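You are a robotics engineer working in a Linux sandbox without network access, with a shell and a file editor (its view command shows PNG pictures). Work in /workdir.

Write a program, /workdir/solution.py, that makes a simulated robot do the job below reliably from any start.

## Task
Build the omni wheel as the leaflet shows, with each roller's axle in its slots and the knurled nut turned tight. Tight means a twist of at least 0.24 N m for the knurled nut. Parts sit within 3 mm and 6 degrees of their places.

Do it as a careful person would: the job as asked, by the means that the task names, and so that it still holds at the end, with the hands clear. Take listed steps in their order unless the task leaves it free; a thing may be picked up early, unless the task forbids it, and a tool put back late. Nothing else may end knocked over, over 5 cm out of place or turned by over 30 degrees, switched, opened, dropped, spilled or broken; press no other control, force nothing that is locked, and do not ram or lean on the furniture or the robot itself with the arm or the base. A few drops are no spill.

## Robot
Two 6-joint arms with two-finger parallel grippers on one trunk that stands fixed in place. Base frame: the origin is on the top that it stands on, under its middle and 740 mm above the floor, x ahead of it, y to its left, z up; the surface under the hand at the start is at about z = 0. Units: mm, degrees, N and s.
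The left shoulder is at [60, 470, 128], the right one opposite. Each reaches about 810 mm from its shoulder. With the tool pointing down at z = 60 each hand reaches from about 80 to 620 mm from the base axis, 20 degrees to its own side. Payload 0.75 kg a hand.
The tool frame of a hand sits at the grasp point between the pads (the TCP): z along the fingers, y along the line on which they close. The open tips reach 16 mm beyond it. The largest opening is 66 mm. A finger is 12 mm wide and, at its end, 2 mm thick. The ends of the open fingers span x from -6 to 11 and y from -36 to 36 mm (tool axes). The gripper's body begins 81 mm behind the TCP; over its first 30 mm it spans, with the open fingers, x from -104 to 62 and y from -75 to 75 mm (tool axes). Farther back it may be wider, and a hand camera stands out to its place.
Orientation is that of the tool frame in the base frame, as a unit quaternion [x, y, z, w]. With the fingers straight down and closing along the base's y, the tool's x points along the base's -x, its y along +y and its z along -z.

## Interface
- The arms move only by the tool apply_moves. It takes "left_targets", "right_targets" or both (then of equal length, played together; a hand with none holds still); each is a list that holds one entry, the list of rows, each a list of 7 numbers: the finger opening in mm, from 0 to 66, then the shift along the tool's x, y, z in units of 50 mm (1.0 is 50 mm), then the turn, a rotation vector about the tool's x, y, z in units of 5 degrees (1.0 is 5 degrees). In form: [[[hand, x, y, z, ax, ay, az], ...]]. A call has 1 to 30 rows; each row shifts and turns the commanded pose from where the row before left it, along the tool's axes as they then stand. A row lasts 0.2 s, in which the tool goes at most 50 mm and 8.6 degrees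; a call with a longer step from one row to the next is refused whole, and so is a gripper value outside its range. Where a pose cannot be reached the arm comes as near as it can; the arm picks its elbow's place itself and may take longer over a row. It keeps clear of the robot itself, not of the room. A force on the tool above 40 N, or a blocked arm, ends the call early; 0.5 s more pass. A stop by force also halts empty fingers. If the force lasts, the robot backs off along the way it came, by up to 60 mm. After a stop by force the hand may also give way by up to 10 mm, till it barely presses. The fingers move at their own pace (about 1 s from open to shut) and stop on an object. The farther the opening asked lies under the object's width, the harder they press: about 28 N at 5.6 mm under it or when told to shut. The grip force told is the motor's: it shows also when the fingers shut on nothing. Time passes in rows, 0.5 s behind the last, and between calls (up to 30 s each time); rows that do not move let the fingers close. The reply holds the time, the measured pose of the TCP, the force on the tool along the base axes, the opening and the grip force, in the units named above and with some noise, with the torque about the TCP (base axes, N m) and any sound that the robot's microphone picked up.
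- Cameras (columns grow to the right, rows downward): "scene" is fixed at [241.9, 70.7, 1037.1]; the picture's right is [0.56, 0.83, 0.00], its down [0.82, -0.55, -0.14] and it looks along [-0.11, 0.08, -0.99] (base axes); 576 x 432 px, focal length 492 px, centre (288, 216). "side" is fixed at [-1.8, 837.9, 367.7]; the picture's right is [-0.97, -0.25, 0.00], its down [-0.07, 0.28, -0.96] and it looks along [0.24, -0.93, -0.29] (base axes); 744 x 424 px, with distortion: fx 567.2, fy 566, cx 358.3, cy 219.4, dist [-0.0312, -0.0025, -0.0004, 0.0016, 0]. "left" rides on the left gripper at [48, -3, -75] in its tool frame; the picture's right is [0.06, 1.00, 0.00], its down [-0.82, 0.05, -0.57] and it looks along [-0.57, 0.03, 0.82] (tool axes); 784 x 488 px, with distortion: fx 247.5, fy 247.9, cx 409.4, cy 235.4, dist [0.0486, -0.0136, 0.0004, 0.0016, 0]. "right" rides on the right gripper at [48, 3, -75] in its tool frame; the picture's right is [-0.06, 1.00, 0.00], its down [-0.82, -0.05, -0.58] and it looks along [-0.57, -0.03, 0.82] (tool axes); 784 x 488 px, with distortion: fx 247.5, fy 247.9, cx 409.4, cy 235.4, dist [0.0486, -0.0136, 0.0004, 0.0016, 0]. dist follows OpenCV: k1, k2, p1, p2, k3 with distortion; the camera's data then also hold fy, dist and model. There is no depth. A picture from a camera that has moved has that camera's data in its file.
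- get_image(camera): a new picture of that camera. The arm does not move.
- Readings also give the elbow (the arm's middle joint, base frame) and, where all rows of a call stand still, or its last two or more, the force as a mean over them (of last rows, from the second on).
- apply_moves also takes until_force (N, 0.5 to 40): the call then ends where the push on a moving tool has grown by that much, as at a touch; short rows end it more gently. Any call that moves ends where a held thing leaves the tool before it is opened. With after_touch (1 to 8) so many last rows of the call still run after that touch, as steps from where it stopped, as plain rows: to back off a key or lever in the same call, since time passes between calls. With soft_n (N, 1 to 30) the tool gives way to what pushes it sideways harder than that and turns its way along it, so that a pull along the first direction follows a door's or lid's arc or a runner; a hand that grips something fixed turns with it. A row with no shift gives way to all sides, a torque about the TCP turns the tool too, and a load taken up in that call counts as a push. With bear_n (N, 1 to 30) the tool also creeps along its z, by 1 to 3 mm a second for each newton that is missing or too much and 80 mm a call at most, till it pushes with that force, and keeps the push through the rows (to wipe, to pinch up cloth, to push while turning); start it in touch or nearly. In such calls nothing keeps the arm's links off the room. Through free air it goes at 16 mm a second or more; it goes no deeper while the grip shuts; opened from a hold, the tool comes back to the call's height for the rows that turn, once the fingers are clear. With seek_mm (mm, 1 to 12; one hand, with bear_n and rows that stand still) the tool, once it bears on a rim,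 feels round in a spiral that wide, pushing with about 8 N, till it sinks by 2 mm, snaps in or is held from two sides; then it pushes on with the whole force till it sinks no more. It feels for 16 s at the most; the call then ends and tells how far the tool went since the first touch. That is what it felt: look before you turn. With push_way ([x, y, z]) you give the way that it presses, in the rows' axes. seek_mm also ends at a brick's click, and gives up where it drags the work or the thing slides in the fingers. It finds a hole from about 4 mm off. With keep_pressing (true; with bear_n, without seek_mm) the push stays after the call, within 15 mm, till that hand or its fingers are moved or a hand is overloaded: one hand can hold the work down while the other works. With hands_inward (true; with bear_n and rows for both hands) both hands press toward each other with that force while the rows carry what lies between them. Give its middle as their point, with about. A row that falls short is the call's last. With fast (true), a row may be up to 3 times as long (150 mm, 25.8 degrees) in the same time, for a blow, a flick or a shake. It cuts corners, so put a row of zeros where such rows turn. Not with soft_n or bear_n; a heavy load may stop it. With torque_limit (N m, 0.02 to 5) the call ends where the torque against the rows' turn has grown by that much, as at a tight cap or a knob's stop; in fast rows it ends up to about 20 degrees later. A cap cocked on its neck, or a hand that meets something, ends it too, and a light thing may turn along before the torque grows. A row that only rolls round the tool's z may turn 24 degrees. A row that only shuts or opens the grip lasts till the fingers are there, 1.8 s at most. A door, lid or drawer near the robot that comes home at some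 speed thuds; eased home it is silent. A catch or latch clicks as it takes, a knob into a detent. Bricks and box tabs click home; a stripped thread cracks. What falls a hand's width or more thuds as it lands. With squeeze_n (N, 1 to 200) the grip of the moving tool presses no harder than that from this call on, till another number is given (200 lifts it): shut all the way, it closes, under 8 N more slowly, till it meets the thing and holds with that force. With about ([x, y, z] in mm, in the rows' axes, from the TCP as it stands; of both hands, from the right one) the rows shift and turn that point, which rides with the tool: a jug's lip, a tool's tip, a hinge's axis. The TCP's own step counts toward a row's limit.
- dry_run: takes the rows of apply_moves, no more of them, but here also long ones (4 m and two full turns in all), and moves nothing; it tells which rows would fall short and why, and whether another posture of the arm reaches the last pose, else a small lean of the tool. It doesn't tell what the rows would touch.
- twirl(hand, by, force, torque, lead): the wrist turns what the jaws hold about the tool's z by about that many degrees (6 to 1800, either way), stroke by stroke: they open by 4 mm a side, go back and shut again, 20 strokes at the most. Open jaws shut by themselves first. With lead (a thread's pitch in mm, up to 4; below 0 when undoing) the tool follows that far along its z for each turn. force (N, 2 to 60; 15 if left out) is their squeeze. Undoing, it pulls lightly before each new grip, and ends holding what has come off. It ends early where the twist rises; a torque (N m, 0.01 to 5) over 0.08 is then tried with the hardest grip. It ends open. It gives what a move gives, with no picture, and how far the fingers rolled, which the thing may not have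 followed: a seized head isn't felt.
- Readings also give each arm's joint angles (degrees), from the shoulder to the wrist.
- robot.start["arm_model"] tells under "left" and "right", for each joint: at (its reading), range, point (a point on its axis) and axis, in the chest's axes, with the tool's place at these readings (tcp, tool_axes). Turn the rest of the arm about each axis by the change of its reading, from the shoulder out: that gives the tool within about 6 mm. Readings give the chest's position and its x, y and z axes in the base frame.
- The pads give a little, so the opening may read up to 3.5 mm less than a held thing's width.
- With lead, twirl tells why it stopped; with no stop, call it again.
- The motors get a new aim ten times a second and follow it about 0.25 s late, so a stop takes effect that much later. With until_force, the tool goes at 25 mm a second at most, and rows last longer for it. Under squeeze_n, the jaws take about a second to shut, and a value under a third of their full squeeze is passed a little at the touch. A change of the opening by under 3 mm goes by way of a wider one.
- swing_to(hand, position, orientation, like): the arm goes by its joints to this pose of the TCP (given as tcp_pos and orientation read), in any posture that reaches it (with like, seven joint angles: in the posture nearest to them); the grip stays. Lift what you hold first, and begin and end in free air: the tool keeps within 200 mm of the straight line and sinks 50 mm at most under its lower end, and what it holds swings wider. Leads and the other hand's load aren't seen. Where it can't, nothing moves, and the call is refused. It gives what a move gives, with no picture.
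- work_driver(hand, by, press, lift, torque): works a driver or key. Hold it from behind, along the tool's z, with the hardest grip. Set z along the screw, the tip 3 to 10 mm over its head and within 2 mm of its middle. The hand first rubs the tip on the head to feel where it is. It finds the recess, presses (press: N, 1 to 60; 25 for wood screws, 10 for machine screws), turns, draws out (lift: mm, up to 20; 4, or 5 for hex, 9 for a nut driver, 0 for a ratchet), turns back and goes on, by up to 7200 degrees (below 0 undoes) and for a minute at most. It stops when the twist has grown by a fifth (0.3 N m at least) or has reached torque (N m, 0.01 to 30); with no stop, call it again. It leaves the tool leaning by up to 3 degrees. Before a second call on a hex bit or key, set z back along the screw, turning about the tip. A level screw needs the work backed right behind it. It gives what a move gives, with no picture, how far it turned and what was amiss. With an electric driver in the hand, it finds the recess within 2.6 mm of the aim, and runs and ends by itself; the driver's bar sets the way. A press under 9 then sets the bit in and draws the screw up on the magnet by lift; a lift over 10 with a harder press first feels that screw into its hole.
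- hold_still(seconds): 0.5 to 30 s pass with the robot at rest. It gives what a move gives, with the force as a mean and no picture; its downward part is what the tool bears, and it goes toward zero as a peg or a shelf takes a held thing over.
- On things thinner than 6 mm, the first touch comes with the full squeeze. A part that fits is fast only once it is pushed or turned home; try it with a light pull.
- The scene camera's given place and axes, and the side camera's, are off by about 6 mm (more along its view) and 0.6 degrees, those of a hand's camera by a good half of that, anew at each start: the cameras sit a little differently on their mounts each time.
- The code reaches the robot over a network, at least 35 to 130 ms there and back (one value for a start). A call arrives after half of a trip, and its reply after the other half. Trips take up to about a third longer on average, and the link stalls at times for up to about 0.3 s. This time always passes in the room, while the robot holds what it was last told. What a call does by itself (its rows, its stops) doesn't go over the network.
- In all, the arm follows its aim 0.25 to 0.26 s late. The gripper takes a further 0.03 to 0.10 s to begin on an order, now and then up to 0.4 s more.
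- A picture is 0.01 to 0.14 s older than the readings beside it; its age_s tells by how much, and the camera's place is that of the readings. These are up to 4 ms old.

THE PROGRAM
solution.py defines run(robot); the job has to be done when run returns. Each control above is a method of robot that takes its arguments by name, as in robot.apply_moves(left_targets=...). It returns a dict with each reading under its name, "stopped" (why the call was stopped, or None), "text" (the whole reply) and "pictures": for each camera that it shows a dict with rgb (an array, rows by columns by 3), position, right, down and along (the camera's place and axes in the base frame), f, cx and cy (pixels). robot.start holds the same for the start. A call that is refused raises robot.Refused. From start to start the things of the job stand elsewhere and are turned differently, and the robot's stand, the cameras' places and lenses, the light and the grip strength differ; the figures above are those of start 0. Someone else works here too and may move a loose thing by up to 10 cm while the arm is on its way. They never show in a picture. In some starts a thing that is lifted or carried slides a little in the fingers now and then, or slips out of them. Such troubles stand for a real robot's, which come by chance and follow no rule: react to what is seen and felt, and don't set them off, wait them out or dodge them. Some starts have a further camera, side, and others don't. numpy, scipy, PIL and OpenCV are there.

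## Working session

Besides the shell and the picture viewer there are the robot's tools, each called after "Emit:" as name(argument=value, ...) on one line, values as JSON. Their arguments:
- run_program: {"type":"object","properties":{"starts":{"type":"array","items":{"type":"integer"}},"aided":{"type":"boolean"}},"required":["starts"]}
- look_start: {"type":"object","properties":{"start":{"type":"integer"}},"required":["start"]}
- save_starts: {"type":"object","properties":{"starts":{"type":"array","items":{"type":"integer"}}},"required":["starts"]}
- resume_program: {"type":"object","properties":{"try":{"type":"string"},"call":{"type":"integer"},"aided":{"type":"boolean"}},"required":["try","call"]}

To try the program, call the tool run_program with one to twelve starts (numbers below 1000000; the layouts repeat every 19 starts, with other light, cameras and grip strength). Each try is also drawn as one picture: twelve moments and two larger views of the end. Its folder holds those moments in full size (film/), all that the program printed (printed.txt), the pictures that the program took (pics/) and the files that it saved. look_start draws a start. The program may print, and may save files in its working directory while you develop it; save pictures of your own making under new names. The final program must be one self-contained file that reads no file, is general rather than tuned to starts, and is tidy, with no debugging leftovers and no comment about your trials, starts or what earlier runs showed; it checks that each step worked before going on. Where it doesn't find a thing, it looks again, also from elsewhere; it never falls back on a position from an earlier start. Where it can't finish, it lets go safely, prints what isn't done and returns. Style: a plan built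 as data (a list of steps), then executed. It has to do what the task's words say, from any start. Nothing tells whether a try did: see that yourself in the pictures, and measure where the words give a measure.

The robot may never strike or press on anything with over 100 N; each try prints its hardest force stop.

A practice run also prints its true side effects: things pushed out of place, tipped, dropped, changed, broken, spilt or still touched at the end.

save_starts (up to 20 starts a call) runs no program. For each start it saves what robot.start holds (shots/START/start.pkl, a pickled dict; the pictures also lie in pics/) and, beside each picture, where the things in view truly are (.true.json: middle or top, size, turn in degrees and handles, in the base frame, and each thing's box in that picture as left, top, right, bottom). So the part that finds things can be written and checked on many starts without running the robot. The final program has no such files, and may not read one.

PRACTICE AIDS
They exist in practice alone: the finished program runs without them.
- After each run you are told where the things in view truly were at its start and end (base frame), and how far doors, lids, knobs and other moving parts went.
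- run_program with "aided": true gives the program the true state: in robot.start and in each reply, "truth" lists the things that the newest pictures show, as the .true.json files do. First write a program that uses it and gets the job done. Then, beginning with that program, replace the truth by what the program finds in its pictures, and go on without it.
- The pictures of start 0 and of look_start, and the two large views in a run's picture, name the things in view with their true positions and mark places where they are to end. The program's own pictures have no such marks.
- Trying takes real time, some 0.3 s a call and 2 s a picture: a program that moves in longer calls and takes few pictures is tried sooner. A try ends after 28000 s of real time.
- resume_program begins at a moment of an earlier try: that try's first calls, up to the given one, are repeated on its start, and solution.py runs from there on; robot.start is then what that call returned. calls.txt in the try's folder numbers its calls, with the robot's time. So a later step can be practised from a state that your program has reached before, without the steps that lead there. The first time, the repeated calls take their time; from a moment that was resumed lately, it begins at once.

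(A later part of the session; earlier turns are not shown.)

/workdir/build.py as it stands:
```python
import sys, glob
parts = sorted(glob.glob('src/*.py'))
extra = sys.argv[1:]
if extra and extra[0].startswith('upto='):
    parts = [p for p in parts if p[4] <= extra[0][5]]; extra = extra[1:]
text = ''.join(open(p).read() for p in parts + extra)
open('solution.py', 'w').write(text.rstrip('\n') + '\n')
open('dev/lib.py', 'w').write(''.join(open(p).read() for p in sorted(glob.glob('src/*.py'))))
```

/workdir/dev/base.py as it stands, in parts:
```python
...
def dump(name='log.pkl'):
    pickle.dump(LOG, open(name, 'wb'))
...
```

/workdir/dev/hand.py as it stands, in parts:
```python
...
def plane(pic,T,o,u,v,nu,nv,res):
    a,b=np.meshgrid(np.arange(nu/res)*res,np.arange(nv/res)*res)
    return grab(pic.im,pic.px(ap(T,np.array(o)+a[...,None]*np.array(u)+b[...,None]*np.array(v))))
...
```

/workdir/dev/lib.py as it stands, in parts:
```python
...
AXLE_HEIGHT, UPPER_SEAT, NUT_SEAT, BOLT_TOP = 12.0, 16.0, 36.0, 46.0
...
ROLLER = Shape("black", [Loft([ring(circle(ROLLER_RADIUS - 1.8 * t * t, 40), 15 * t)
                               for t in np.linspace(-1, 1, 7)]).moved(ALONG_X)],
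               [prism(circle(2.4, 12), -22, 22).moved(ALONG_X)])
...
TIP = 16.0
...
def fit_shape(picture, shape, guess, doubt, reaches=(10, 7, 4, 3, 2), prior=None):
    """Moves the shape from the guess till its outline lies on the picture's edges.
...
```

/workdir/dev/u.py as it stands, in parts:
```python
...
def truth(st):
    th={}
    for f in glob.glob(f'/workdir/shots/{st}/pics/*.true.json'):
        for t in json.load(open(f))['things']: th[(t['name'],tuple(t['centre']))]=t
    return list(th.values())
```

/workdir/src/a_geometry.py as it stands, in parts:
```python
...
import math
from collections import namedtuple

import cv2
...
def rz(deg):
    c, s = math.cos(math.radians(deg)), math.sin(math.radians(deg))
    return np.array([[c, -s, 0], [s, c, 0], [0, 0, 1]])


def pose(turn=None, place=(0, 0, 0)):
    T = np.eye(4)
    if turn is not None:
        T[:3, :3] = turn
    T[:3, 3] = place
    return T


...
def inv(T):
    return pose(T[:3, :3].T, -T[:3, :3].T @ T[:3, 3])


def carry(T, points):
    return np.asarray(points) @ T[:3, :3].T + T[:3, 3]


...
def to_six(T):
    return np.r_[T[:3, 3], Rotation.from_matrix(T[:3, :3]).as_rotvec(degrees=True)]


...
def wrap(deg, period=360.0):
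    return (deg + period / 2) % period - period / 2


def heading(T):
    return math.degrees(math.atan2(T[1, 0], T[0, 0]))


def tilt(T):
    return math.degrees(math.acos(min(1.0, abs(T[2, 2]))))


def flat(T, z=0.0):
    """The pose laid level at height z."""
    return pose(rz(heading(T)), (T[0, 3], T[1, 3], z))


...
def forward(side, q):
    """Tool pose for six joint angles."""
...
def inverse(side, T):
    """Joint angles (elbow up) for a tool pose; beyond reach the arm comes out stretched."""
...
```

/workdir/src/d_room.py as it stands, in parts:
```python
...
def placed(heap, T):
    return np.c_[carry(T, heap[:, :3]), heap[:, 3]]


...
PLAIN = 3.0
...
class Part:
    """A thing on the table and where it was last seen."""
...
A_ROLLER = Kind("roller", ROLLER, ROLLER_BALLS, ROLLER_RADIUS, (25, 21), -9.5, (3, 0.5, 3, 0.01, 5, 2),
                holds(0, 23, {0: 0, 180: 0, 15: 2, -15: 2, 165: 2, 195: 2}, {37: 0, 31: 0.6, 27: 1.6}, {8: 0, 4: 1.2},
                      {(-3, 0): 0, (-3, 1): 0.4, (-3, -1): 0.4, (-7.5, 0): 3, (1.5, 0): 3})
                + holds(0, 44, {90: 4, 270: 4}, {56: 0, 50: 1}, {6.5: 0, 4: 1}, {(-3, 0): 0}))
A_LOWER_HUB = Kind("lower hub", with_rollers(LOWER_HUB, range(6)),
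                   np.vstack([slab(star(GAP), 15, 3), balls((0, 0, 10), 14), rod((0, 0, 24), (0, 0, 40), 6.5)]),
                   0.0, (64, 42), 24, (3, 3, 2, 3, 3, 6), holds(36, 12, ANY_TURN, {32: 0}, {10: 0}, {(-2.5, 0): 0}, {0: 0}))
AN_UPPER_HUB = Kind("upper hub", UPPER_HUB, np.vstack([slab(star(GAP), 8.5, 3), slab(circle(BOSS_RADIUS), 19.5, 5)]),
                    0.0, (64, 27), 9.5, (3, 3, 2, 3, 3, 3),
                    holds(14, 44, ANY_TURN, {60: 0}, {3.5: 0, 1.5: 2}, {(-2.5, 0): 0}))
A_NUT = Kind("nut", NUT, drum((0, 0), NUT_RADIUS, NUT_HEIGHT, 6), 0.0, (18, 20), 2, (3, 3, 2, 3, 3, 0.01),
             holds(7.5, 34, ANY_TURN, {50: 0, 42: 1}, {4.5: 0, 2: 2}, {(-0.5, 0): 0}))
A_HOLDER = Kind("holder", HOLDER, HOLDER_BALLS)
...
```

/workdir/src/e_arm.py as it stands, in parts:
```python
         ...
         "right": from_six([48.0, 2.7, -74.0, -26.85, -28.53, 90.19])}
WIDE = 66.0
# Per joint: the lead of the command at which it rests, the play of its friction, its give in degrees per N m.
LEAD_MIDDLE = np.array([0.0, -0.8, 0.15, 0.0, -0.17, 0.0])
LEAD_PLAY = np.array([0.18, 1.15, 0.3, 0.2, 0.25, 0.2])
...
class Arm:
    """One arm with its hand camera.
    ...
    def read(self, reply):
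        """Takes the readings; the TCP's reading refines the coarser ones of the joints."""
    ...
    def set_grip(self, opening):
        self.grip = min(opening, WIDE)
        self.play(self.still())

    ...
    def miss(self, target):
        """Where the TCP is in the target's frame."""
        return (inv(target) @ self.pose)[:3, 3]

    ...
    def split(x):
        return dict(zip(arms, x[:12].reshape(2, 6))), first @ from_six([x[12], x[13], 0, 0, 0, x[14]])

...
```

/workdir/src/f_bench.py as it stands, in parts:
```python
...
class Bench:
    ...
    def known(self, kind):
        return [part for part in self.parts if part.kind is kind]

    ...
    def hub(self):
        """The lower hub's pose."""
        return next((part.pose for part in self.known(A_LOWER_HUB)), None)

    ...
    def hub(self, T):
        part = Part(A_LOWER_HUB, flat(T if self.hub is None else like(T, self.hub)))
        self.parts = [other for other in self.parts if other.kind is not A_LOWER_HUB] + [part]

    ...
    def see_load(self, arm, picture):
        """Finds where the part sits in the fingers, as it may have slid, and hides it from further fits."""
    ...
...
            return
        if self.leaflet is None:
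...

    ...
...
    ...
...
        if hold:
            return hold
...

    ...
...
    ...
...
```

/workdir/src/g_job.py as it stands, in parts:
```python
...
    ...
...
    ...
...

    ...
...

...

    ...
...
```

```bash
    def move(self, arm, goal):
        """Takes the hand to a pose by a clear way."""
        obstacles = self.obstacles()
        for _ in range(3):
            legs = route(arm.side, arm.pose, goal, lambda T: clearance(T, arm.grip, obstacles, arm.load))
            arm.follow([arm.joints(T) for poses in legs for T in poses] or [arm.q], rest=1)
            if arm.in_step():
                return
            arm.resume()
        raise Setback("the %s arm does not follow" % arm.side)

    def travel(self, arm, goal):
        """Moves one hand once the other is out of the way."""
        self.park(self.other(arm))
        self.move(arm, goal)

    def is_parked(self, arm):
        return norm(arm.pose[:3, 3] - from_polar(arm.side, PARKED)[:3, 3]) < 30

    def park(self, arm):
        """As long as the leaflet's place is unknown, the hand is first drawn in."""
        if self.is_parked(arm):
            return
        if self.leaflet is None:
            self.move(arm, from_polar(arm.side, (to_polar(arm.side, arm.pose)[0], *PARKED[1:5], arm.roll)))
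        self.move(arm, from_polar(arm.side, PARKED))

    # ------------------------------------------------------------------------ picking up and putting down

    def best_hold(self, arm, part, obstacles, limit=np.inf):
        """The cheapest hold on a part, as a pose in the room, that the arm reaches with room for the hand."""
        obstacles = obstacles[np.linalg.norm(obstacles[:, :2] - part.pose[:2, 3], axis=1) < 300]
        best = None
        for hold in part.kind.holds:
            if hold.cost >= limit:
                break
            tool = part.pose @ hold.tool
            hover = tool @ shift(z=-HOVER)
            if not (reaches(arm.side, hover) and reaches(arm.side, tool)
                    and lowest_tip(tool, hold.opening) >= part.pose[2, 3] + part.kind.floor):
                continue
            gap = min(clearance(hover, WIDE, obstacles),
                      *(clearance(tool @ shift(z=-back), hold.opening, obstacles) for back in (0, 8, 20, 40)))
            cost = (hold.cost + 1.5 * max(0.0, 4 - gap) + abs(inverse(arm.side, tool)[5]) / 400
                    + 3 * sum(apart(tool, T) < 5 and turn_between(tool, T) < 8 for T in self.failed_holds))
            if gap > -2.5 and cost < limit:
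                best, limit = hold._replace(cost=cost, tool=tool), cost
        return best

    def likely_hold(self, arm, part):
        """A hold for a part whose neighbours may only be roughly known."""
        hold = self.best_hold(arm, part, self.obstacles(part))
        if hold:
            return hold
        hold = self.best_hold(arm, part, self.fixtures())
        return hold and hold._replace(cost=hold.cost + 20)

    def approach(self, arm, part):
        """Hovers over a part and sees it and its neighbours afresh; returns it with the hold to take."""
        hold = self.likely_hold(arm, part)
        for _ in range(3):
            if not hold:
                break
            hover, expected = hold.tool @ shift(z=-HOVER), part
            arm.grip = WIDE
            self.travel(arm, hover)
            seen = self.notice(arm.look(), expected.pose[:2, 3], 120)
            part = min((new for new in seen if new.kind is expected.kind), default=None,
                       key=lambda new: apart(new.pose, expected.pose))
            if not part or apart(part.pose, expected.pose) > 30:
                self.empty_places.append(expected.pose)
                raise Setback("the %s is not where it was" % expected.kind.name)
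            part.pose = max((part.pose @ pose(rz(turn)) for turn in (0, 180)), key=lambda T: T[:3, 0] @ expected.pose[:3, 0])
            hold = self.best_hold(arm, part, self.obstacles(part))
            if hold and apart(hold.tool @ shift(z=-HOVER), hover) < 12 and turn_between(hold.tool, hover) < 12:
                return part, hold
        if not hold:
            raise Setback("the %s hand has no room to grip the %s" % (arm.side, part.kind.name))
        self.travel(arm, hold.tool @ shift(z=-HOVER))
        return part, hold

    def take(self, arm, part, lift=HOVER):
        """Picks up a part and sees how it sits in the fingers."""
        part, hold = self.approach(arm, part)
        arm.grip = hold.opening
        arm.glide(hold.tool @ shift(z=-32), 10)
        arm.home_in(hold.tool, 25, 1.0, 5)
        for height in (13, 5):
            arm.nudge(hold.tool, height)
        arm.home_in(hold.tool, 0, 1.5, 1.5, 2)
        arm.set_grip(hold.width - 7.5)
        self.failed_holds.append(hold.tool)
        if not arm.grips(hold.width):
            raise Setback("the fingers did not close on the %s" % part.kind.name)
        arm.load, arm.held = part.kind, squared(inv(arm.pose) @ part.pose, part.kind)
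        self.parts.remove(part)
        arm.back_off(min(lift, 25), max(lift - 25, 1))
        if not arm.grips(hold.width):
            raise Setback("the %s has slipped out" % arm.load.name)
        self.see_load(arm, arm.look())
        self.failed_holds.pop()

    def put_down(self, arm, T, lift=HOVER):
        """Lays the part in the hand on the table at the pose T."""
        target = T @ inv(arm.held)
        self.travel(arm, shift(z=lift) @ target)
        self.see_load_if_visible(arm)
        target = T @ inv(arm.held)
        arm.glide(shift(z=14) @ target, 8)
        arm.nudge(shift(z=5) @ target)
        arm.home_in(target, 0, 2.5, 1.0)
        part = Part(arm.load, T)
        arm.let_go(12)
        self.parts.append(part)
        arm.back_off(25, HOVER - 25)
        return part

    def see_load_if_visible(self, arm):
        try:
            self.see_load(arm, arm.look())
        except Setback:
            pass

    def lay_aside(self, arm, takers):
        """Lays the part in the hand on a free spot where one of these arms gets a plain hold on it."""
        kind, obstacles = arm.load, self.obstacles()
        low = obstacles[obstacles[:, 2] - obstacles[:, 3] < 50]
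        spots = [spot for spot in floor_grid(TABLE_MIDDLE, 320, kind.rest, 20).reshape(-1, 3) if 80 < spot[0] < 450
                 and any(norm(spot[:2] - shoulder(taker.side)[:2]) < 530 for taker in takers)]
        for spot in sorted(spots, key=lambda spot: norm(spot[:2] - arm.pose[:2, 3])):
            if (np.linalg.norm(low[:, :2] - spot[:2], axis=1) - low[:, 3]).min() < kind.bulk[0] + 25:
                continue
            for turn in sorted(range(-150, 181, 30), key=abs):
                T = pose(rz(heading(arm.pose @ arm.held) + turn), spot)
                way = [shift(z=height) @ T @ inv(arm.held) for height in (0, HOVER)]
                if (all(reaches(arm.side, tool, 3) and clearance(tool, WIDE, obstacles) > 10 for tool in way)
                        and any(self.best_hold(taker, Part(kind, T), obstacles, 1.0) for taker in takers)):
                    return self.put_down(arm, T)
        raise Setback("there is no free spot for the %s" % kind.name)

    def fetch(self, kind, fitters):
        """Gets a part of this kind into the hand of one of these arms, by way of the table if need be.

        Parts that lie in the way at the hub come first, then those that only one arm can take.
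        """
        if not self.known(kind):
            self.search(kind)
        choices = []
        for part in self.known(kind):
            costs = {arm: hold.cost for arm in self.arms for hold in [self.likely_hold(arm, part)] if hold}
            plain = [arm for arm, cost in costs.items() if cost < PLAIN]
            choices += [((apart(part.pose, self.hub) > 100, not (arm in plain and arm in fitters), len(plain),
                          round(cost / PLAIN) - (arm in fitters), self.is_parked(arm), apart(part.pose, self.hub)), arm, part)
                        for arm, cost in costs.items()]
        if not choices or not fitters:
            self.empty_places += [part.pose for part in self.known(kind)]
            raise Setback("no %s is within reach" % kind.name)
        _, arm, part = min(choices, key=lambda choice: choice[0])
        self.take(arm, part)
        if arm not in fitters:
            part = self.lay_aside(arm, fitters)
            arm = self.other(arm)
            self.take(arm, part)
        return arm


def squared(held, kind):
    """How closing fingers set a part that lay so in the tool's frame: in their middle, a roller square to them."""
    if kind is A_ROLLER:
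        held = pose(rz(-wrap(heading(held), 90)) @ held[:3, :3], held[:3, 3])
    return shift(y=-held[1, 3]) @ held


E
cat > src/g_job.py <<'E'
# ---------------------------------------------------------------------------- the job

# Views of the lower hub that tell the joints' offsets apart: roll, height, shift along the tool's x and y.
CALIBRATION_VIEWS = [(90, 140, 0, -90), (90, 140, 0, 40), (0, 150, 0, 90), (0, 150, 0, -90), (-90, 140, 0, 0), (0, 80, 0, 0)]
SLOT_OPENING, NUT_OPENING, NUT_GRIP = 33.0, 44.0, 26.0
STROKE, STROKE_PRESS, SNUG_TWIST = 150.0, 13.0, 0.15
# Twists as read, in N m. They include the wrist's friction, so they lie well above the 0.24 asked for.
FULL_TWIST, ENOUGH_TWIST = 0.5, 0.4
HELPER_LEAN, HELPER_PRESS = 50.0, 11.0


class Job(Bench):
    """The steps of the plan; each ends by checking what it has done."""

    def __init__(self, robot):
        super().__init__(robot)
        self.troubled = self.surveyed = self.calibrated = self.rollers_checked = self.snug = self.tight = False

    # ------------------------------------------------------------------------ getting ready, also after a setback

    def set_back(self):
        self.troubled = True
        self.surveyed = self.inspected = self.rollers_checked = False

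    def free_hands(self):
        """Lays down what a hand still holds and draws the hands up from the table."""
        for arm in self.arms:
            if arm.load and arm.opening < arm.grip + 2:
                arm.load = None
            if not arm.load and arm.grip < WIDE:
                arm.let_go(8)
            if arm.pose[2, 3] < 80 + 30 * bool(arm.load):
                arm.back_off(25, max(55 + 30 * bool(arm.load) - arm.pose[2, 3], 1))
            if arm.load:
                self.see_load_if_visible(arm)
                self.lay_aside(arm, self.arms)
        self.troubled = False

    def survey(self):
        self.search(A_LOWER_HUB)
        self.surveyed = True

    def calibrate(self):
        """Learns how the cameras sit and how far the joints' readings are off."""
        for arm, roll in itertools.product(self.arms, (0, 70, -70, 140, -140)):
            if not arm.mount_known:
                self.travel(arm, from_polar(arm.side, (*PARKED[:5], roll)))
                arm.calibrate_mount()
        if not all(arm.mount_known for arm in self.arms):
            raise Setback("the fingers are not to be seen")
        before, views, hub = self.hub, [], self.hub
        for arm in self.arms:
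            for view in CALIBRATION_VIEWS:
                self.travel(arm, self.viewpoint(arm, hub, *view, room=25))
                fit = find_hub(arm.look(), LOWER_HUB, hub[:2, 3], 70)
                if fit and fit.good(60, 0.6):
                    views.append((arm, arm.q, inv(arm.pose) @ fit.pose))
                    hub = calibrate_joints(self.arms, views)
            if sum(view[0] is arm for view in views) < 4:
                raise Setback("the %s camera does not see the lower hub well" % arm.side)
        self.scene_error += hub[:3, 3] - before[:3, 3]
        self.search(A_LOWER_HUB)
        if apart(self.hub, hub) > 6:
            self.scene_error[:] = 0
            raise Setback("the lower hub is not where it was")
        self.calibrated = True

    def inspect(self):
        """Sees from above how far the wheel is built; an upper hub that lies askew on it is taken off."""
        arm = self.nearest(self.hub)
        arm.grip = WIDE
        self.travel(arm, self.viewpoint(arm, self.hub, 0, 105, -15))
        picture, middle = arm.look(), self.hub[:2, 3]
        top = find_hub(picture, WHEEL, middle, 40, UPPER_SEAT)
        self.covered = bool(top) and is_seated_upper_hub(top.pose)
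        if self.covered:
            self.hub, self.nut_height = top.pose, UPPER_SEAT
            self.see_nut(picture)
        elif top and top.pose[2, 3] > 8:
            self.nut_height = None
            self.take(arm, Part(AN_UPPER_HUB, top.pose))
            self.lay_aside(arm, self.arms)
            return
        else:
            fit = find_hub(picture, A_LOWER_HUB.shape, middle, 40)
            if not fit:
                raise Setback("the lower hub is not where it was")
            self.hub, self.nut_height = fit.pose, None
            self.seated = {k for k in range(6) if is_seated_roller(picture, like(fit.pose, self.hub) @ slot(k))}
            self.notice(picture, middle, 100)
        self.inspected, self.rollers_checked = True, len(self.seated) == 6

    # ------------------------------------------------------------------------ the lower hub

    def seats(self, arm, hub, held, obstacles, spare=0.0):
        """For each open slot that the arm can lay a roller into, held so: the roller's pose in the hub's frame."""
        seats = {}
        for k, turn in itertools.product(set(range(6)) - self.seated, (0, 180)):
            tool = hub @ slot(k) @ pose(rz(turn)) @ inv(held)
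            if (tilt(tool) < 12 and lowest_tip(tool, SLOT_OPENING) > 0.5
                    and all(reaches(arm.side, T, spare) and clearance(T, SLOT_OPENING, obstacles) > spare - 0.5
                            for T in (tool, shift(z=25) @ tool, shift(z=55) @ tool))):
                seats.setdefault(k, []).append((abs(inverse(arm.side, tool)[5]), turn))
        return {k: slot(k) @ pose(rz(min(turns)[1])) for k, turns in seats.items()}

    def open_slots(self, arm, hub, spare=0.0):
        return set(self.seats(arm, hub, inv(A_ROLLER.holds[0].tool), self.obstacles(A_LOWER_HUB, A_ROLLER), spare))

    def over_axis(self, arm, hub, roll, tip):
        """The upright tool on the wheel's axis with its fingertips at this height."""
        return from_polar(arm.side, (*to_polar(arm.side, hub)[:2], tip + TIP, 0, 0, roll))

    def workers(self, hub, spare=0.0):
        """The arms that can turn their hand freely over the wheel's axis, nearest first."""
        fixtures = self.fixtures()
        return [arm for arm in sorted(self.arms, key=lambda arm: to_polar(arm.side, hub)[1])
                if all(reaches(arm.side, T, spare) and clearance(T, NUT_OPENING, fixtures) > 5 + spare
                       for roll in range(-150, 151, 30) for tip in (40, 85) for T in [self.over_axis(arm, hub, roll, tip)])]

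    def suits(self, hub, spare=0.0):
        """Whether the rest of the wheel can be built with the lower hub at this pose."""
        workers = self.workers(hub, spare)
        return (bool(workers) and all(self.nearest(part.pose) in workers for part in self.known(AN_UPPER_HUB))
                and len(self.seated.union(*(self.open_slots(arm, hub, spare) for arm in self.arms))) == 6)

    def has_room(self):
        return self.covered or self.suits(self.hub)

    def move_hub(self):
        """Carries the lower hub by its bolt to the nearest place that suits."""
        arm, hub = self.nearest(self.hub), self.hub
        others = self.obstacles(A_LOWER_HUB, A_ROLLER)
        others = others[others[:, 2] - others[:, 3] < 50]
        rollers = [part.pose for part in self.known(A_ROLLER)]

        def cost(T):
            return apart(T, hub) + 40 * sum(apart(T, roller) < HUB_RADIUS + 30 for roller in rollers)

        sites = [pose(rz(heading(hub) + turn), place) for turn in (0, 20, -20)
                 for place in floor_grid(hub[:2, 3], 180, 0, 10).reshape(-1, 3)]
        site = next((T for T in sorted(sites, key=cost)
                     if (np.linalg.norm(others[:, :2] - T[:2, 3], axis=1) - others[:, 3]).min() > HUB_RADIUS + 20
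                     and reaches(arm.side, self.over_axis(arm, T, 0, 85)) and self.suits(T, 3)), None)
        if site is None:
            raise Setback("there is no better place for the lower hub")
        for part in self.known(A_ROLLER):
            if apart(site, part.pose) < HUB_RADIUS + 30:
                taker = self.nearest(part.pose)
                self.take(taker, part)
                self.lay_aside(taker, self.arms, Part(A_LOWER_HUB, site))
                return
        self.inspected = False
        self.take(arm, self.known(A_LOWER_HUB)[0], 32)
        self.put_down(arm, like(site, arm.pose @ arm.held), 32)

    def see_hub(self, arm):
        """Fits the part in the hand and the lower hub, which must be about where it was."""
        picture = arm.look()
        self.see_load(arm, picture)
        fit = fit_near(picture, with_rollers(LOWER_HUB, self.seated), self.hub, (3, 3, 1, 0.5, 0.5, 3), 5)
        if not fit.good(40, 0.6):
            raise Setback("the lower hub is not where it was")
        self.hub = fit.pose

    # ------------------------------------------------------------------------ the rollers

    def add_roller(self):
        """Lays a roller into its slots; one that sits askew in the fingers is laid aside to be gripped anew."""
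        fitters = [arm for arm in self.arms if self.open_slots(arm, self.hub)]
        arm = self.fetch(A_ROLLER, fitters)
        seats = self.seats(arm, self.hub, arm.held, self.obstacles())
        if not seats:
            self.lay_aside(arm, fitters)
            return
        k = max(seats, key=lambda k: to_polar(self.other(arm).side, self.hub @ seats[k])[1])

        def above(height):
            return shift(z=height) @ self.hub @ seats[k] @ inv(arm.held)

        self.travel(arm, above(55))
        self.see_hub(arm)
        arm.glide(above(28), 7)
        self.see_hub(arm)
        if k not in self.seats(arm, self.hub, arm.held, self.obstacles(), -1):
            raise Setback("the roller has slid in the fingers")
        arm.nudge(above(21))
        arm.home_in(above(15), 0, 0.5, 3)
        for height in (9, 4):
            arm.nudge(above(height))
        arm.home_in(above(0.5), 0, 1.5, 1.5, 2)
        arm.let_go(SLOT_OPENING - arm.opening)
        arm.back_off(25, 35)
        picture = arm.look()
        fit = fit_near(picture, with_rollers(LOWER_HUB, self.seated | {k}), self.hub, (3, 3, 1, 0.5, 0.5, 3), 5)
        if not (fit.good(40, 0.6) and is_seated_roller(picture, fit.pose @ slot(k))):
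            raise Setback("the roller's axle is not in its slots")
        self.hub = fit.pose
        self.seated.add(k)

    # ------------------------------------------------------------------------ the upper hub

    def add_upper_hub(self):
        """Lowers the upper hub over the bolt with its gaps over the rollers."""
        workers = self.workers(self.hub)
        arm = self.fetch(AN_UPPER_HUB, workers)
        if tilt(arm.held) > 5:
            self.lay_aside(arm, workers)
            return
        seat = min((pose(rz(60 * k), (0, 0, UPPER_SEAT)) for k in range(6)),
                   key=lambda T: abs(abs(inverse(arm.side, self.hub @ T @ inv(arm.held))[5]) - 90))

        def above(height):
            return shift(z=height) @ self.hub @ seat @ inv(arm.held)

        obstacles = self.obstacles()
        self.travel(arm, max((above(55) @ shift(y=aside) for aside in (95, -95)),
                             key=lambda T: (reaches(arm.side, T), clearance(T, arm.grip, obstacles, arm.load) > 10,
                                            -to_polar(arm.side, T)[1])))
        self.see_hub(arm)
        self.travel(arm, above(55))
        self.see_load(arm, arm.look())
        arm.glide(above(42), 5)
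        arm.home_in(above(37), 0, 0.5, 3, 4)
        for height in (33, 30, 26, 21, 14, 8, 3):
            arm.nudge(above(height))
        for wiggle in (0, 1.5, -3, 4.5, -6, 3):
            arm.turn(wiggle, 1.0)
            if arm.home_in(above(-0.5), 0, 3, 2, 2):
                break
        else:
            raise Setback("the upper hub does not go down between the rollers")
        arm.let_go(14)
        arm.back_off(25, 35)
        top = find_hub(arm.look(), WHEEL, self.hub[:2, 3], 20, UPPER_SEAT)
        if not (top and is_seated_upper_hub(top.pose)):
            raise Setback("the upper hub is not seated")
        self.hub, self.covered = top.pose, True

    # ------------------------------------------------------------------------ the nut

    def see_wheel(self, picture):
        """Fits the covered wheel, which may have turned a little with the nut."""
        top = self.hub @ shift(z=UPPER_SEAT)
        guess = best_guess(picture, WHEEL, top, [top @ pose(rz(turn)) for turn in range(-30, 30, 3)])
        fit = fit_near(picture, WHEEL, guess, (3, 3, 2, 0.5, 0.5, 5), 5)
        if not (fit.good(50, 0.55) and is_seated_upper_hub(fit.pose)):
            raise Setback("the wheel is not where it was")
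        self.hub = fit.pose
        return fit.pose

    def see_nut(self, picture):
        """Measures how high the nut sits on the bolt."""
        fit = max((fit_shape(picture, NUT, self.hub @ shift(z=z), (2, 2, 4, 1, 1, 0.01), (6, 4, 3, 2))
                   for z in np.linspace(NUT_SEAT, BOLT_TOP, 3)), key=lambda fit: fit.count)
        on_bolt = fit.good(25, 0.5) and apart(fit.pose, self.hub) < 2.5
        self.nut_height = fit.pose[2, 3] if on_bolt else None
        self.snug = self.snug and on_bolt and self.nut_height < NUT_SEAT + 1.5

    def see_wheel_and_nut(self, arm):
        picture = arm.look()
        free = picture.hidden.copy()
        picture.hide(NUT, self.hub @ shift(z=self.nut_height), 6)
        top = self.see_wheel(picture)
        picture.hidden = free
        self.see_nut(picture)
        if not self.nut_height:
            raise Setback("the nut is not on the bolt")

    def start_nut(self):
        """Sets the nut on the bolt's end and gives it its first stroke."""
        workers = self.workers(self.hub) or [self.nearest(self.hub)]
        arm = self.fetch(A_NUT, workers)

        def above(height):
            return self.over_axis(arm, self.hub, -STROKE, BOLT_TOP + height - TIP) @ shift(*-arm.held[:3, 3])

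        for height, step in ((35, None), (14, 6)):
            if step:
                arm.glide(above(height), step)
            else:
                self.travel(arm, above(height))
            picture = arm.look()
            self.see_load(arm, picture)
            self.see_wheel(picture)
            if tilt(arm.held) > 5 or norm(arm.held[:2, 3]) > 3.5:
                raise Setback("the nut sits askew in the fingers")
        arm.home_in(above(7), 0, 0.6, 2.5, 4)
        for height in (3, -2):
            arm.nudge(above(height))
        arm.load, self.nut_height = None, BOLT_TOP
        self.stroke(arm)

    def stroke(self, arm):
        """Turns the gripped nut with a light push till the wrist or the nut stops; tells whether the nut did."""
        arm.press(STROKE_PRESS)
        stopped = arm.turn(STROKE - arm.roll, torque_limit=SNUG_TWIST)
        if not stopped:
            arm.press(-STROKE_PRESS)
        arm.set_grip(NUT_OPENING)
        self.see_wheel_and_nut(arm)
        return stopped

    def grip_nut(self, arm, roll, grip, back=0.0):
        """Brings the open fingers round the nut at this roll, clear of the upper hub, and closes them."""
        def target():
            return self.over_axis(arm, self.hub, roll, max(NUT_SEAT + 6.5, self.nut_height + 3)) @ shift(-back)

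        if apart(arm.pose, self.hub) > 6 or arm.pose[2, 3] > 72:
            arm.grip = WIDE
            self.travel(arm, shift(z=40) @ target())
            self.see_wheel_and_nut(arm)
            arm.grip = NUT_OPENING + 6
            arm.glide(shift(z=18) @ target(), 6)
            arm.home_in(target(), 10, 1.5, 4)
        arm.turn(roll - arm.roll)
        arm.home_in(target(), 0, 1.2, 1.8)
        arm.set_grip(grip)
        if not arm.grips(2 * NUT_RADIUS):
            raise Setback("the fingers did not close on the nut")

    def nut_turner(self):
        return min(self.workers(self.hub) or [self.nearest(self.hub)], key=self.is_parked)

    def run_nut_down(self):
        """Strokes till the nut meets the upper hub; one that jams before that is turned back first."""
        arm, heights = self.nut_turner(), []
        while len(heights) < 4 or heights[-4] - heights[-1] > 1.5:
            self.grip_nut(arm, -STROKE, NUT_GRIP)
            stopped = self.stroke(arm)
            heights.append(self.nut_height)
            if self.nut_height < NUT_SEAT + 1.5 and (stopped or len(heights) > 1 and heights[-2] - heights[-1] < 0.4):
                self.snug = True
                return
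            if stopped:
                self.grip_nut(arm, STROKE, NUT_GRIP)
                arm.turn(-STROKE)
                arm.set_grip(NUT_OPENING)
        raise Setback("the nut does not go down")

    def tighten(self):
        """One hand holds the wheel down by a spoke while the other twists the nut tight."""
        arm = self.nut_turner()
        helper = self.other(arm)
        facing = to_polar(arm.side, self.hub)[0] - to_polar(helper.side, self.hub)[0]
        roll = float(np.clip(facing % 360 if facing > 0 else facing, -STROKE, STROKE))
        roll = min(wrap(facing) - 8, 125)
        self.grip_nut(arm, roll, 0, 2)
        spoke = min((carry(self.hub @ pose(rz(30 + 60 * k)), (51, 0, UPPER_SEAT + 8)) for k in range(6)),
                    key=lambda place: norm(place - shoulder(helper.side)))
        with self.holding_down(helper, spoke):
            twist = 0.0
            for _ in range(4):
                twist = max(twist, self.twist_nut(arm))
                arm.set_grip(NUT_OPENING)
                if twist >= FULL_TWIST:
                    break
                arm.turn(roll - arm.roll)
                arm.set_grip(0)
            arm.set_grip(NUT_OPENING)
        self.see_wheel_and_nut(arm)
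        arm.back_off(25, 25)
        if twist < ENOUGH_TWIST or not self.snug:
            raise Setback("the nut is not tight yet")
        self.tight = True

    def twist_nut(self, arm):
        """Turns in small steps till the twist is full or the wrist's room is used up; returns the twist reached."""
        twists = [0.0]
        while len(twists) < 12 and min(twists[-2:]) < FULL_TWIST and arm.roll < 157:
            arm.turn(3, 1.0, rest=3)
            twists.append(arm.twist)
        return max(min(pair) for pair in zip(twists, twists[1:]))

    @contextmanager
    def holding_down(self, arm, place):
        """The shut fingers lean in from their shoulder's side and press on a place."""
        back = (shoulder(arm.side) - place) * [1, 1, 0]
        back /= norm(back)
        way = [arm.leaning(place + 120 * back + 110 * UP, 0), arm.leaning(place + 60 * back + 80 * UP, HELPER_LEAN),
               arm.leaning(place + 22 * UP, HELPER_LEAN)]
        arm.grip = 0.0
        self.move(arm, forward(arm.side, way[0] + arm.offsets))
        try:
            for q in way[1:]:
                arm.sweep(q)
            for height in (12, 5, -1, -7):
                arm.creep(np.linspace(arm.q, arm.leaning(place + height * UP, HELPER_LEAN), 5)[1:])
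            if abs(carry(arm.pose, FINGERTIP)[2] - place[2]) > 4:
                raise Setback("the helping hand has missed the spoke")
            arm.press(HELPER_PRESS)
            yield
        finally:
            for q in way[::-1]:
                arm.sweep(q)
            arm.grip = WIDE

    def clear_hands(self):
        for arm in self.arms:
            self.park(arm)


def is_seated_roller(picture, seat):
    fit = fit_shape(picture, ROLLER, seat, (2, 2, 3, 0.01, 4, 4), (5, 4, 3, 2))
    return fit.good(15, 0.5) and bool((np.abs(to_six(inv(seat) @ fit.pose)) < (2.2, 1.5, 2.5, 90, 5, 3)).all())


def is_seated_upper_hub(T):
    return abs(T[2, 3] - UPPER_SEAT - 0.5) < 2.0 and tilt(T) < 2.5


E
cat > src/h_plan.py <<'E'
# ---------------------------------------------------------------------------- the plan

Step = namedtuple("Step", "name done action tries")

PLAN = [
    Step("free the hands", lambda job: not job.troubled, Job.free_hands, 30),
    Step("find the parts", lambda job: job.surveyed, Job.survey, 24),
    Step("calibrate the arms", lambda job: job.calibrated, Job.calibrate, 4),
    Step("look the wheel over", lambda job: job.inspected, Job.inspect, 30),
    Step("give the lower hub room", Job.has_room, Job.move_hub, 6),
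    *(Step("lay roller %d in its slots" % count, lambda job, count=count: len(job.seated) >= count, Job.add_roller, 8)
      for count in range(1, 7)),
    Step("check the rollers", lambda job: job.rollers_checked, Job.inspect, 6),
    Step("put on the upper hub", lambda job: job.covered, Job.add_upper_hub, 6),
    Step("start the nut", lambda job: job.nut_height, Job.start_nut, 6),
    Step("run the nut down", lambda job: job.snug, Job.run_nut_down, 5),
    Step("tighten the nut", lambda job: job.tight, Job.tighten, 4),
    Step("clear the hands", lambda job: all(map(job.is_parked, job.arms)), Job.clear_hands, 3),
]


def run(robot):
    """Always takes the first step that is not done, so whatever a setback has undone is done again."""
    job, tries = Job(robot), Counter()
    while step := next((step for step in PLAN if not step.done(job)), None):
        tries[step.name] += 1
        if tries[step.name] > step.tries:
            print("Not done: %s, and the steps after it." % step.name)
            job.give_up()
            return
        try:
            step.action(job)
        except (Setback, robot.Refused) as setback:
            print("Setback (%s): %s" % (step.name, setback))
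            job.set_back()
    print("The wheel is built and its nut is tight.")
E
python3 --version
```

```text
Python 3.13.15
```

```bash
cd /workdir && wc -l src/*.py && tail -5 src/h_plan.py && grep -n "def " src/e_arm.py
```

```text
  156 src/a_geometry.py
  300 src/b_vision.py
  139 src/c_search.py
  162 src/d_room.py
  226 src/e_arm.py
  322 src/f_bench.py
  410 src/g_job.py
   36 src/h_plan.py
 1751 total
            step.action(job)
        except (Setback, robot.Refused) as setback:
            print("Setback (%s): %s" % (step.name, setback))
            job.set_back()
    print("The wheel is built and its nut is tight.")
25:    def __init__(self, robot, side):
34:    def read(self, reply):
44:    def slopes(self, q):
49:    def restart(self):
54:    def resume(self):
66:    def pose(self):
70:    def roll(self):
73:    def joints(self, T):
76:    def look(self):
82:    def rows(self, aims):
97:    def still(self, count=1):
100:    def play(self, rows, **limits):
111:    def set_grip(self, opening):
115:    def follow(self, path, rest=0):
129:    def line(self, target, step):
136:    def glide(self, target, step, rest=0):
140:    def creep(self, path):
144:    def miss(self, target):
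148:    def nudge(self, target, height=0.0, gain=0.7):
153:    def home_in(self, target, height, sideways, lengthways, tries=3):
163:    def back_off(self, slowly, then):
171:    def press(self, force):
176:    def turn(self, by, step=24.0, rest=0, **limits):
183:    def calibrate_mount(self):
196:def calibrate_joints(arms, views):
204:    def split(x):
207:    def misses(x):
222:def like(hub, other):
```

```bash
cd /workdir && python3 - <<'E'
def sub(path, a, b):
    s=open(path).read(); assert s.count(a)==1, (path, a, s.count(a)); open(path,'w').write(s.replace(a,b))
sub('src/a_geometry.py','from collections import namedtuple\n','from collections import Counter, namedtuple\nfrom contextlib import contextmanager, suppress\n')
sub('src/e_arm.py','WIDE = 66.0\n','WIDE = 66.0\nFINGERTIP = (8.0, 0.0, TIP)\n')
sub('src/e_arm.py','''    def joints(self, T):
        return inverse(self.side, T) - self.offsets
''','''    def in_step(self):
        """Whether the arm has followed its command."""
        return (np.abs(self.aim - self.q - LEAD_MIDDLE) - LEAD_PLAY).max() < 1.5

    def grips(self, width):
        return width - 5.5 < self.opening < width + 2.5

    def joints(self, T):
        return inverse(self.side, T) - self.offsets

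    def leaning(self, place, lean):
        """Joint angles that put the shut fingers' end at a place, with the hand leaning in the arm's own plane."""
        def angles(x):
            return np.array([x[0], x[1], x[2], 0, 180 - lean - x[1] - x[2], 0])

        return angles(least_squares(lambda x: carry(forward(self.side, angles(x) + self.offsets), FINGERTIP) - place,
                                    (55, 10, 115)).x)
''')
sub('src/e_arm.py','''    def follow(self, path, rest=0):''','''    def let_go(self, wider):
        self.set_grip(self.opening + wider)
        self.load = self.held = None

    def follow(self, path, rest=0):''')
sub('src/e_arm.py','''    def creep(self, path):''','''    def sweep(self, q):
        """A move by the joints."""
        self.follow(np.linspace(self.q, q, max(9, math.ceil(np.abs(q - self.q).max() / 5)))[1:])

    def creep(self, path):''')
sub('src/f_bench.py','''        try:
            self.see_load(arm, arm.look())
        except Setback:
            pass
''','''        with suppress(Setback):
            self.see_load(arm, arm.look())
''')
sub('src/f_bench.py','''    def lay_aside(self, arm, takers):
        """Lays the part in the hand on a free spot where one of these arms gets a plain hold on it."""
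        kind, obstacles = arm.load, self.obstacles()
''','''    def lay_aside(self, arm, takers, *reserved):
        """Lays the part in the hand on a free spot where one of these arms gets a plain hold on it."""
        kind, obstacles = arm.load, np.vstack([self.obstacles(), *reserved])
''')
sub('src/g_job.py','Part(A_LOWER_HUB, site))','placed(A_LOWER_HUB.balls, site))')
sub('src/g_job.py','''            if arm.load and arm.opening < arm.grip + 2:
                arm.load = None
            if not arm.load and arm.grip < WIDE:
                arm.let_go(8)
''','''            if arm.opening < arm.grip + 2:
                arm.load = None
            elif not arm.load:
                arm.let_go(8)
''')
sub('src/g_job.py','''    def survey(self):''','''    def give_up(self):
        """Leaves the hands empty and clear, as far as that can be done gently."""
        with suppress(Setback, self.robot.Refused):
            self.free_hands()
        for arm in self.arms:
            with suppress(Setback, self.robot.Refused):
                if arm.load:
                    self.put_down(arm, flat(arm.pose @ arm.held, arm.load.rest))
                self.park(arm)

    def survey(self):''')
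sub('src/g_job.py','self.hub, self.nut_height = top.pose, UPPER_SEAT','self.hub = top.pose')
sub('src/g_job.py','        top = self.see_wheel(picture)\n','        self.see_wheel(picture)\n')
sub('src/g_job.py','''        self.hub = fit.pose
        return fit.pose
''','''        self.hub = fit.pose
''')
sub('src/g_job.py','''        roll = float(np.clip(facing % 360 if facing > 0 else facing, -STROKE, STROKE))
        roll = min(wrap(facing) - 8, 125)
''','''        roll = float(np.clip(wrap(facing) - 8, -STROKE, 125))
''')
E
cat > dev/debug.py <<'E'


# ============================================================================ DEBUG (not in the final file)
import pickle, time, traceback
np.set_printoptions(precision=1, suppress=True, linewidth=200)
DBG = {"n": 0, "t": 0.0, "truth": None, "log": [], "depth": 0, "job": None, "stack": []}
TRACE = open("trace.txt", "w")

def say(*a):
    TRACE.write("%3d %5.0f %s%s\n" % (DBG["n"], DBG["t"], "  " * DBG["depth"], " ".join(str(x) for x in a))); TRACE.flush()

class Proxy:
    def __init__(self, robot):
        self._r, self.start, self.Refused = robot, robot.start, robot.Refused
    def __getattr__(self, name):
        f = getattr(self._r, name)
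        def g(**k):
            r = f(**k); DBG["n"] += 1
            DBG["t"] = r.get("t", DBG["t"])
            if r.get("truth"): DBG["truth"] = r["truth"]
            if r.get("stopped"): say("STOPPED", r["stopped"])
            for line in r.get("text", "").split("\n"):
                if "sound" in line or "heard" in line or "short" in line: say("TEXT", line)
            if name == "get_image" and k["camera"] == "scene": DBG["log"].append((DBG["n"], "scene", list(DBG["stack"]), None, None, None, r.get("truth")))
            return r
        return g

def brief(x):
    if isinstance(x, Arm): return x.side
    if isinstance(x, Kind): return x.name
    if isinstance(x, Part): return "%s@%s" % (x.kind.name, brief(x.pose))
    if isinstance(x, Hold): return "hold(%.1f,%s,%d,%d)" % (x.cost, brief(x.tool), x.opening, x.width)
    if isinstance(x, Fit): return "fit(%s,%d,%.2f)" % (brief(x.pose), x.count, x.share)
    if isinstance(x, np.ndarray) and x.shape == (4, 4): return "(%.1f %.1f %.1f h%.1f t%.1f)" % (*x[:3, 3], heading(x), tilt(x))
    if isinstance(x, np.ndarray) and x.size > 12: return "arr"
    if isinstance(x, (list, tuple)): return "[" + " ".join(brief(y) for y in x) + "]"
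    if isinstance(x, float): return "%.2f" % x
    if isinstance(x, (Picture, Shape)): return ""
    return str(x)

def traced(cls, name, after=None, quiet=False):
    f = getattr(cls, name)
    def g(self, *a, **k):
        if not quiet: say(name, *[brief(x) for x in a])
        DBG["depth"] += 1; DBG["stack"].append(name)
        try:
            r = f(self, *a, **k)
            if after: say(name if quiet else "=", after(self, r, *a))
            return r
        except Setback as e:
            say("!!", name, e); raise
        finally:
            DBG["depth"] -= 1; DBG["stack"].pop()
    setattr(cls, name, g)
    return g

def true(name):
    return [(t["centre"], t["yaw"], t["tilt"]) for t in DBG["truth"] or [] if t["name"] == name]

_look = Arm.look
def look(self):
    p = _look(self)
    job = DBG["job"]
    DBG["log"].append((DBG["n"], self.side, list(DBG["stack"]), self.pose, self.mount, self.opening, DBG["truth"],
                       dict(hub=job.hub, held=self.held, load=self.load and self.load.name, seated=set(job.seated), nut=job.nut_height, q=self.q, leaflet=job.leaflet)))
    return p
Arm.look = look
_init = Job.__init__
def init(self, robot):
    _init(self, robot); DBG["job"] = self
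Job.__init__ = init

_fit_near, _seated, _fit_shape = fit_near, is_seated_roller, fit_shape
def fit_near(picture, shape, guess, doubt, slack):
    f = _fit_near(picture, shape, guess, doubt, slack)
    if shape.colour in ("blue", "orange"): say("  fit", shape.colour, brief(f))
    return f
def is_seated_roller(picture, seat):
    f = fit_shape(picture, ROLLER, seat, (2, 2, 3, 0.01, 4, 4), (5, 4, 3, 2)); r = _seated(picture, seat)
    say("  seat", r, to_six(inv(seat) @ f.pose), f.count, "%.2f" % f.share)
    return r

force = lambda a: np.array(a.reply[a.side + "_ft_force"])
traced(Arm, "nudge", lambda s, r, T, h=0.0, g=0: "z%.1f miss %s F%s" % (T[2, 3] + h, s.miss(T) + [0, 0, h], force(s)), True)
traced(Arm, "set_grip", lambda s, r, o: "%.1f -> %.1f" % (o, s.opening), True)
traced(Arm, "turn", lambda s, r, by, *a: "%.0f stop %s roll %.0f twist %.2f F%s %s" % (by, r, s.roll, s.twist, force(s), brief(s.pose)), True)
traced(Arm, "press", lambda s, r, f: "%s %.0f F%s" % (s.side, f, force(s)), True)
traced(Arm, "sweep", lambda s, r, q: "%s tip %s q %s F%s" % (s.side, carry(s.pose, FINGERTIP), s.q, force(s)), True)
traced(Arm, "resume")
traced(Arm, "calibrate_mount", lambda s, r: "%s %s %s" % (s.side, s.mount_known, to_six(s.mount)), True)
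traced(Bench, "move", lambda s, r, a, g: "%s to %s miss %s roll %.0f" % (a.side, brief(g), a.miss(g), a.roll), True)
traced(Bench, "notice", lambda s, r, *a: brief(r), True)
traced(Bench, "overlook", lambda s, r: "leaflet %s bin %s" % (brief(s.leaflet), len(s.bin) and np.min(s.bin, 0)), True)
traced(Bench, "see_load", lambda s, r, a, p: brief(a.held) + " pitch %.1f" % np.degrees(np.arcsin(a.held[2, 0])), True)
traced(Bench, "approach", lambda s, r, *a: brief(r))
for name in ("take", "put_down", "lay_aside", "search"): traced(Bench, name)
traced(Job, "see_nut", lambda s, r, p: "%s true %s" % (s.nut_height and round(s.nut_height, 1), true("knurled nut")), True)
traced(Job, "twist_nut", lambda s, r, a: "%.2f" % r)
for name in ("grip_nut", "stroke"): traced(Job, name)
afters = {"calibrate": lambda s, r: "%s %s scene %s" % (s.arms[0].offsets, s.arms[1].offsets, s.scene_error),
          "inspect": lambda s, r: "%s %s %s" % (s.seated, s.covered, s.nut_height)}
_new = {name: traced(Job, name, afters.get(name)) for name in {step.action.__name__ for step in PLAN}}
PLAN[:] = [step._replace(action=_new[step.action.__name__]) for step in PLAN]
_run = run
def run(robot):
    try:
        _run(Proxy(robot))
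    except Exception:
        print(traceback.format_exc()); say(traceback.format_exc())
    finally:
        print("t=%.0f calls=%d cpu=%.0f" % (DBG["t"], DBG["n"], time.process_time()))
        pickle.dump(DBG["log"], open("log.pkl", "wb"))
E
python3 build.py dev/debug.py && cat > dev/tplan.py <<'E'
from u import *
class R:
    class Refused(Exception): pass
KN={'roller':A_ROLLER,'lower hub':A_LOWER_HUB,'upper hub':AN_UPPER_HUB,'knurled nut':A_NUT,'roller holder':A_HOLDER}
def make(st):
    r=R(); r.start=pickle.load(open(f'../shots/{st}/start.pkl','rb'))
    j=Job(r); seen=set()
    for t in truth(st):
        c=t['centre']; key=(t['name'],round(c[0]/5),round(c[1]/5))
        if t['name'] in KN:
            k=KN[t['name']]
            yaw=t['yaw']+(90 if k is A_HOLDER else 0)
            j.parts.append(Part(k,pose(rz(yaw),(c[0],c[1],(c[2] if c[2]>13 else 11.5) if k is A_ROLLER else 0))))
        if t['name']=='leaflet':
            a=t['yaw']+90; j.leaflet=pose(rz(a),np.r_[np.array(c[:2])-96*rz(a)[:2,0],0])
        if t['name']=='parts bin':
            j.bin=[(c[0]+x,c[1]+y) for x in np.linspace(-118,118,12) for y in (-75,75)]+[(c[0]-118,c[1]+y) for y in np.linspace(-75,75,8)]
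    return j
if __name__=='__main__':
  for st in range(19):
    j=make(st); t0=time.time()
    print(st,j.hub[:2,3],'suits',j.suits(j.hub),'workers',[a.side for a in j.workers(j.hub)],'slots',[len(j.open_slots(a,j.hub)) for a in j.arms],'%.2fs'%(time.time()-t0))
    for p in j.parts:
        if p.kind in (A_HOLDER,A_LOWER_HUB): continue
        hs=[j.likely_hold(a,p) for a in j.arms]
        if min([h.cost for h in hs if h]+[99])>0.5:
            print('     ',p.kind.name,p.pose[:3,3],[h and '%.1f tilt%d turn%d w%d o%d'%(h.cost,round(tilt(h.tool)),round(wrap(heading(inv(p.pose)@h.tool),180)),h.width,h.opening) for h in hs])
    print('      %.1fs'%(time.time()-t0), 'plain', [sum(1 for p in j.known(A_ROLLER) if j.best_hold(a,p,j.obstacles(p),PLAIN)) for a in j.arms])
E
cd dev && python3 tplan.py
```

```text
0 [173. -14.] suits True workers ['right', 'left'] slots [6, 6] 0.10s
      0.7s plain [6, 0]
1 [203. -40.] suits True workers ['right', 'left'] slots [4, 6] 0.09s
      roller [ 91.  -19.   11.5] ['7.2 tilt30 turn-15 w23 o37', '7.1 tilt30 turn-15 w23 o37']
      roller [281. 262.  19.] ['0.8 tilt0 turn0 w23 o31', None]
      1.6s plain [5, 0]
2 [347. -62.] suits True workers ['right'] slots [1, 6] 0.06s
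      0.5s plain [6, 2]
3 [150.  16.] suits True workers ['left', 'right'] slots [6, 6] 0.08s
      roller [ 99.  146.   11.5] ['1.8 tilt0 turn0 w23 o27', '8.1 tilt15 turn-90 w44 o56']
      0.6s plain [6, 0]
4 [323.   7.] suits True workers ['left', 'right'] slots [4, 4] 0.06s
      roller [424.  209.   11.5] ['2.3 tilt0 turn-15 w23 o37', None]
      0.5s plain [6, 1]
5 [266. -76.] suits True workers ['right'] slots [2, 6] 0.04s
      0.4s plain [5, 2]
6 [209.  72.] suits False workers ['left'] slots [6, 3] 0.04s
      roller [371.  217.   11.5] ['2.4 tilt0 turn-15 w23 o37', None]
      0.5s plain [6, 0]
7 [334.  14.] suits True workers ['left', 'right'] slots [4, 4] 0.08s
      0.5s plain [6, 2]
8 [243. -57.] suits True workers ['right', 'left'] slots [3, 6] 0.08s
      roller [ 80.  -20.   11.5] ['9.2 tilt30 turn90 w44 o56', '9.2 tilt30 turn90 w44 o56']
      roller [ 44. 226.  19.] ['2.6 tilt0 turn15 w23 o31', None]
      nut [ 108. -346.    0.] [None, '3.8 tilt0 turn-90 w34 o50']
      1.6s plain [5, 0]
9 [217.  71.] suits False workers ['left'] slots [6, 3] 0.05s
      roller [ 79.  112.   11.5] ['2.0 tilt0 turn15 w23 o37', '4.0 tilt15 turn0 w23 o37']
      0.5s plain [6, 0]
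10 [194. -27.] suits True workers ['right', 'left'] slots [6, 6] 0.10s
      roller [389.  184.   11.5] ['2.4 tilt0 turn-15 w23 o37', None]
      roller [204. 148.  17.] ['8.3 tilt0 turn15 w23 o27', '16.3 tilt30 turn15 w23 o31']
      1.8s plain [5, 0]
11 [303.   5.] suits True workers ['left', 'right'] slots [5, 5] 0.10s
      roller [ 85.  -30.   11.5] ['3.1 tilt0 turn0 w23 o37', '3.4 tilt0 turn0 w23 o37']
      0.8s plain [5, 1]
12 [252.  77.] suits False workers ['left'] slots [6, 2] 0.04s
      roller [104.  341.   11.5] ['1.2 tilt0 turn0 w23 o37', None]
      0.5s plain [6, 0]
13 [305.  20.] suits True workers ['left', 'right'] slots [6, 4] 0.08s
      roller [512.  216.   11.5] ['5.3 tilt30 turn0 w23 o37', None]
      0.7s plain [5, 1]
14 [ 312. -129.] suits True workers ['right'] slots [0, 6] 0.05s
      roller [515.  190.   11.5] ['3.4 tilt0 turn0 w23 o37', None]
      roller [455.  -40.   11.5] ['5.1 tilt30 turn0 w23 o37', '6.2 tilt15 turn15 w23 o37']
      0.5s plain [4, 1]
15 [364. -10.] suits False workers ['right'] slots [3, 4] 0.05s
      roller [265. 263.  17.] ['11.2 tilt0 turn0 w23 o27', None]
      1.9s plain [5, 0]
16 [285.  11.] suits True workers ['left', 'right'] slots [6, 4] 0.09s
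      roller [449.   51.   11.5] ['4.0 tilt15 turn0 w23 o37', '9.0 tilt30 turn-90 w44 o56']
      roller [307.  143.   11.5] ['0.5 tilt0 turn0 w23 o37', '9.1 tilt30 turn90 w44 o56']
      0.5s plain [5, 1]
17 [247. -18.] suits True workers ['right', 'left'] slots [5, 6] 0.09s
      roller [435.  270.   11.5] ['5.2 tilt30 turn0 w23 o37', None]
      1.0s plain [4, 2]
18 [260.  36.] suits True workers ['left', 'right'] slots [6, 4] 0.08s
      roller [95.  43.  11.5] ['4.4 tilt0 turn-90 w44 o56', '4.3 tilt0 turn-90 w44 o56']
      0.7s plain [5, 0]
```

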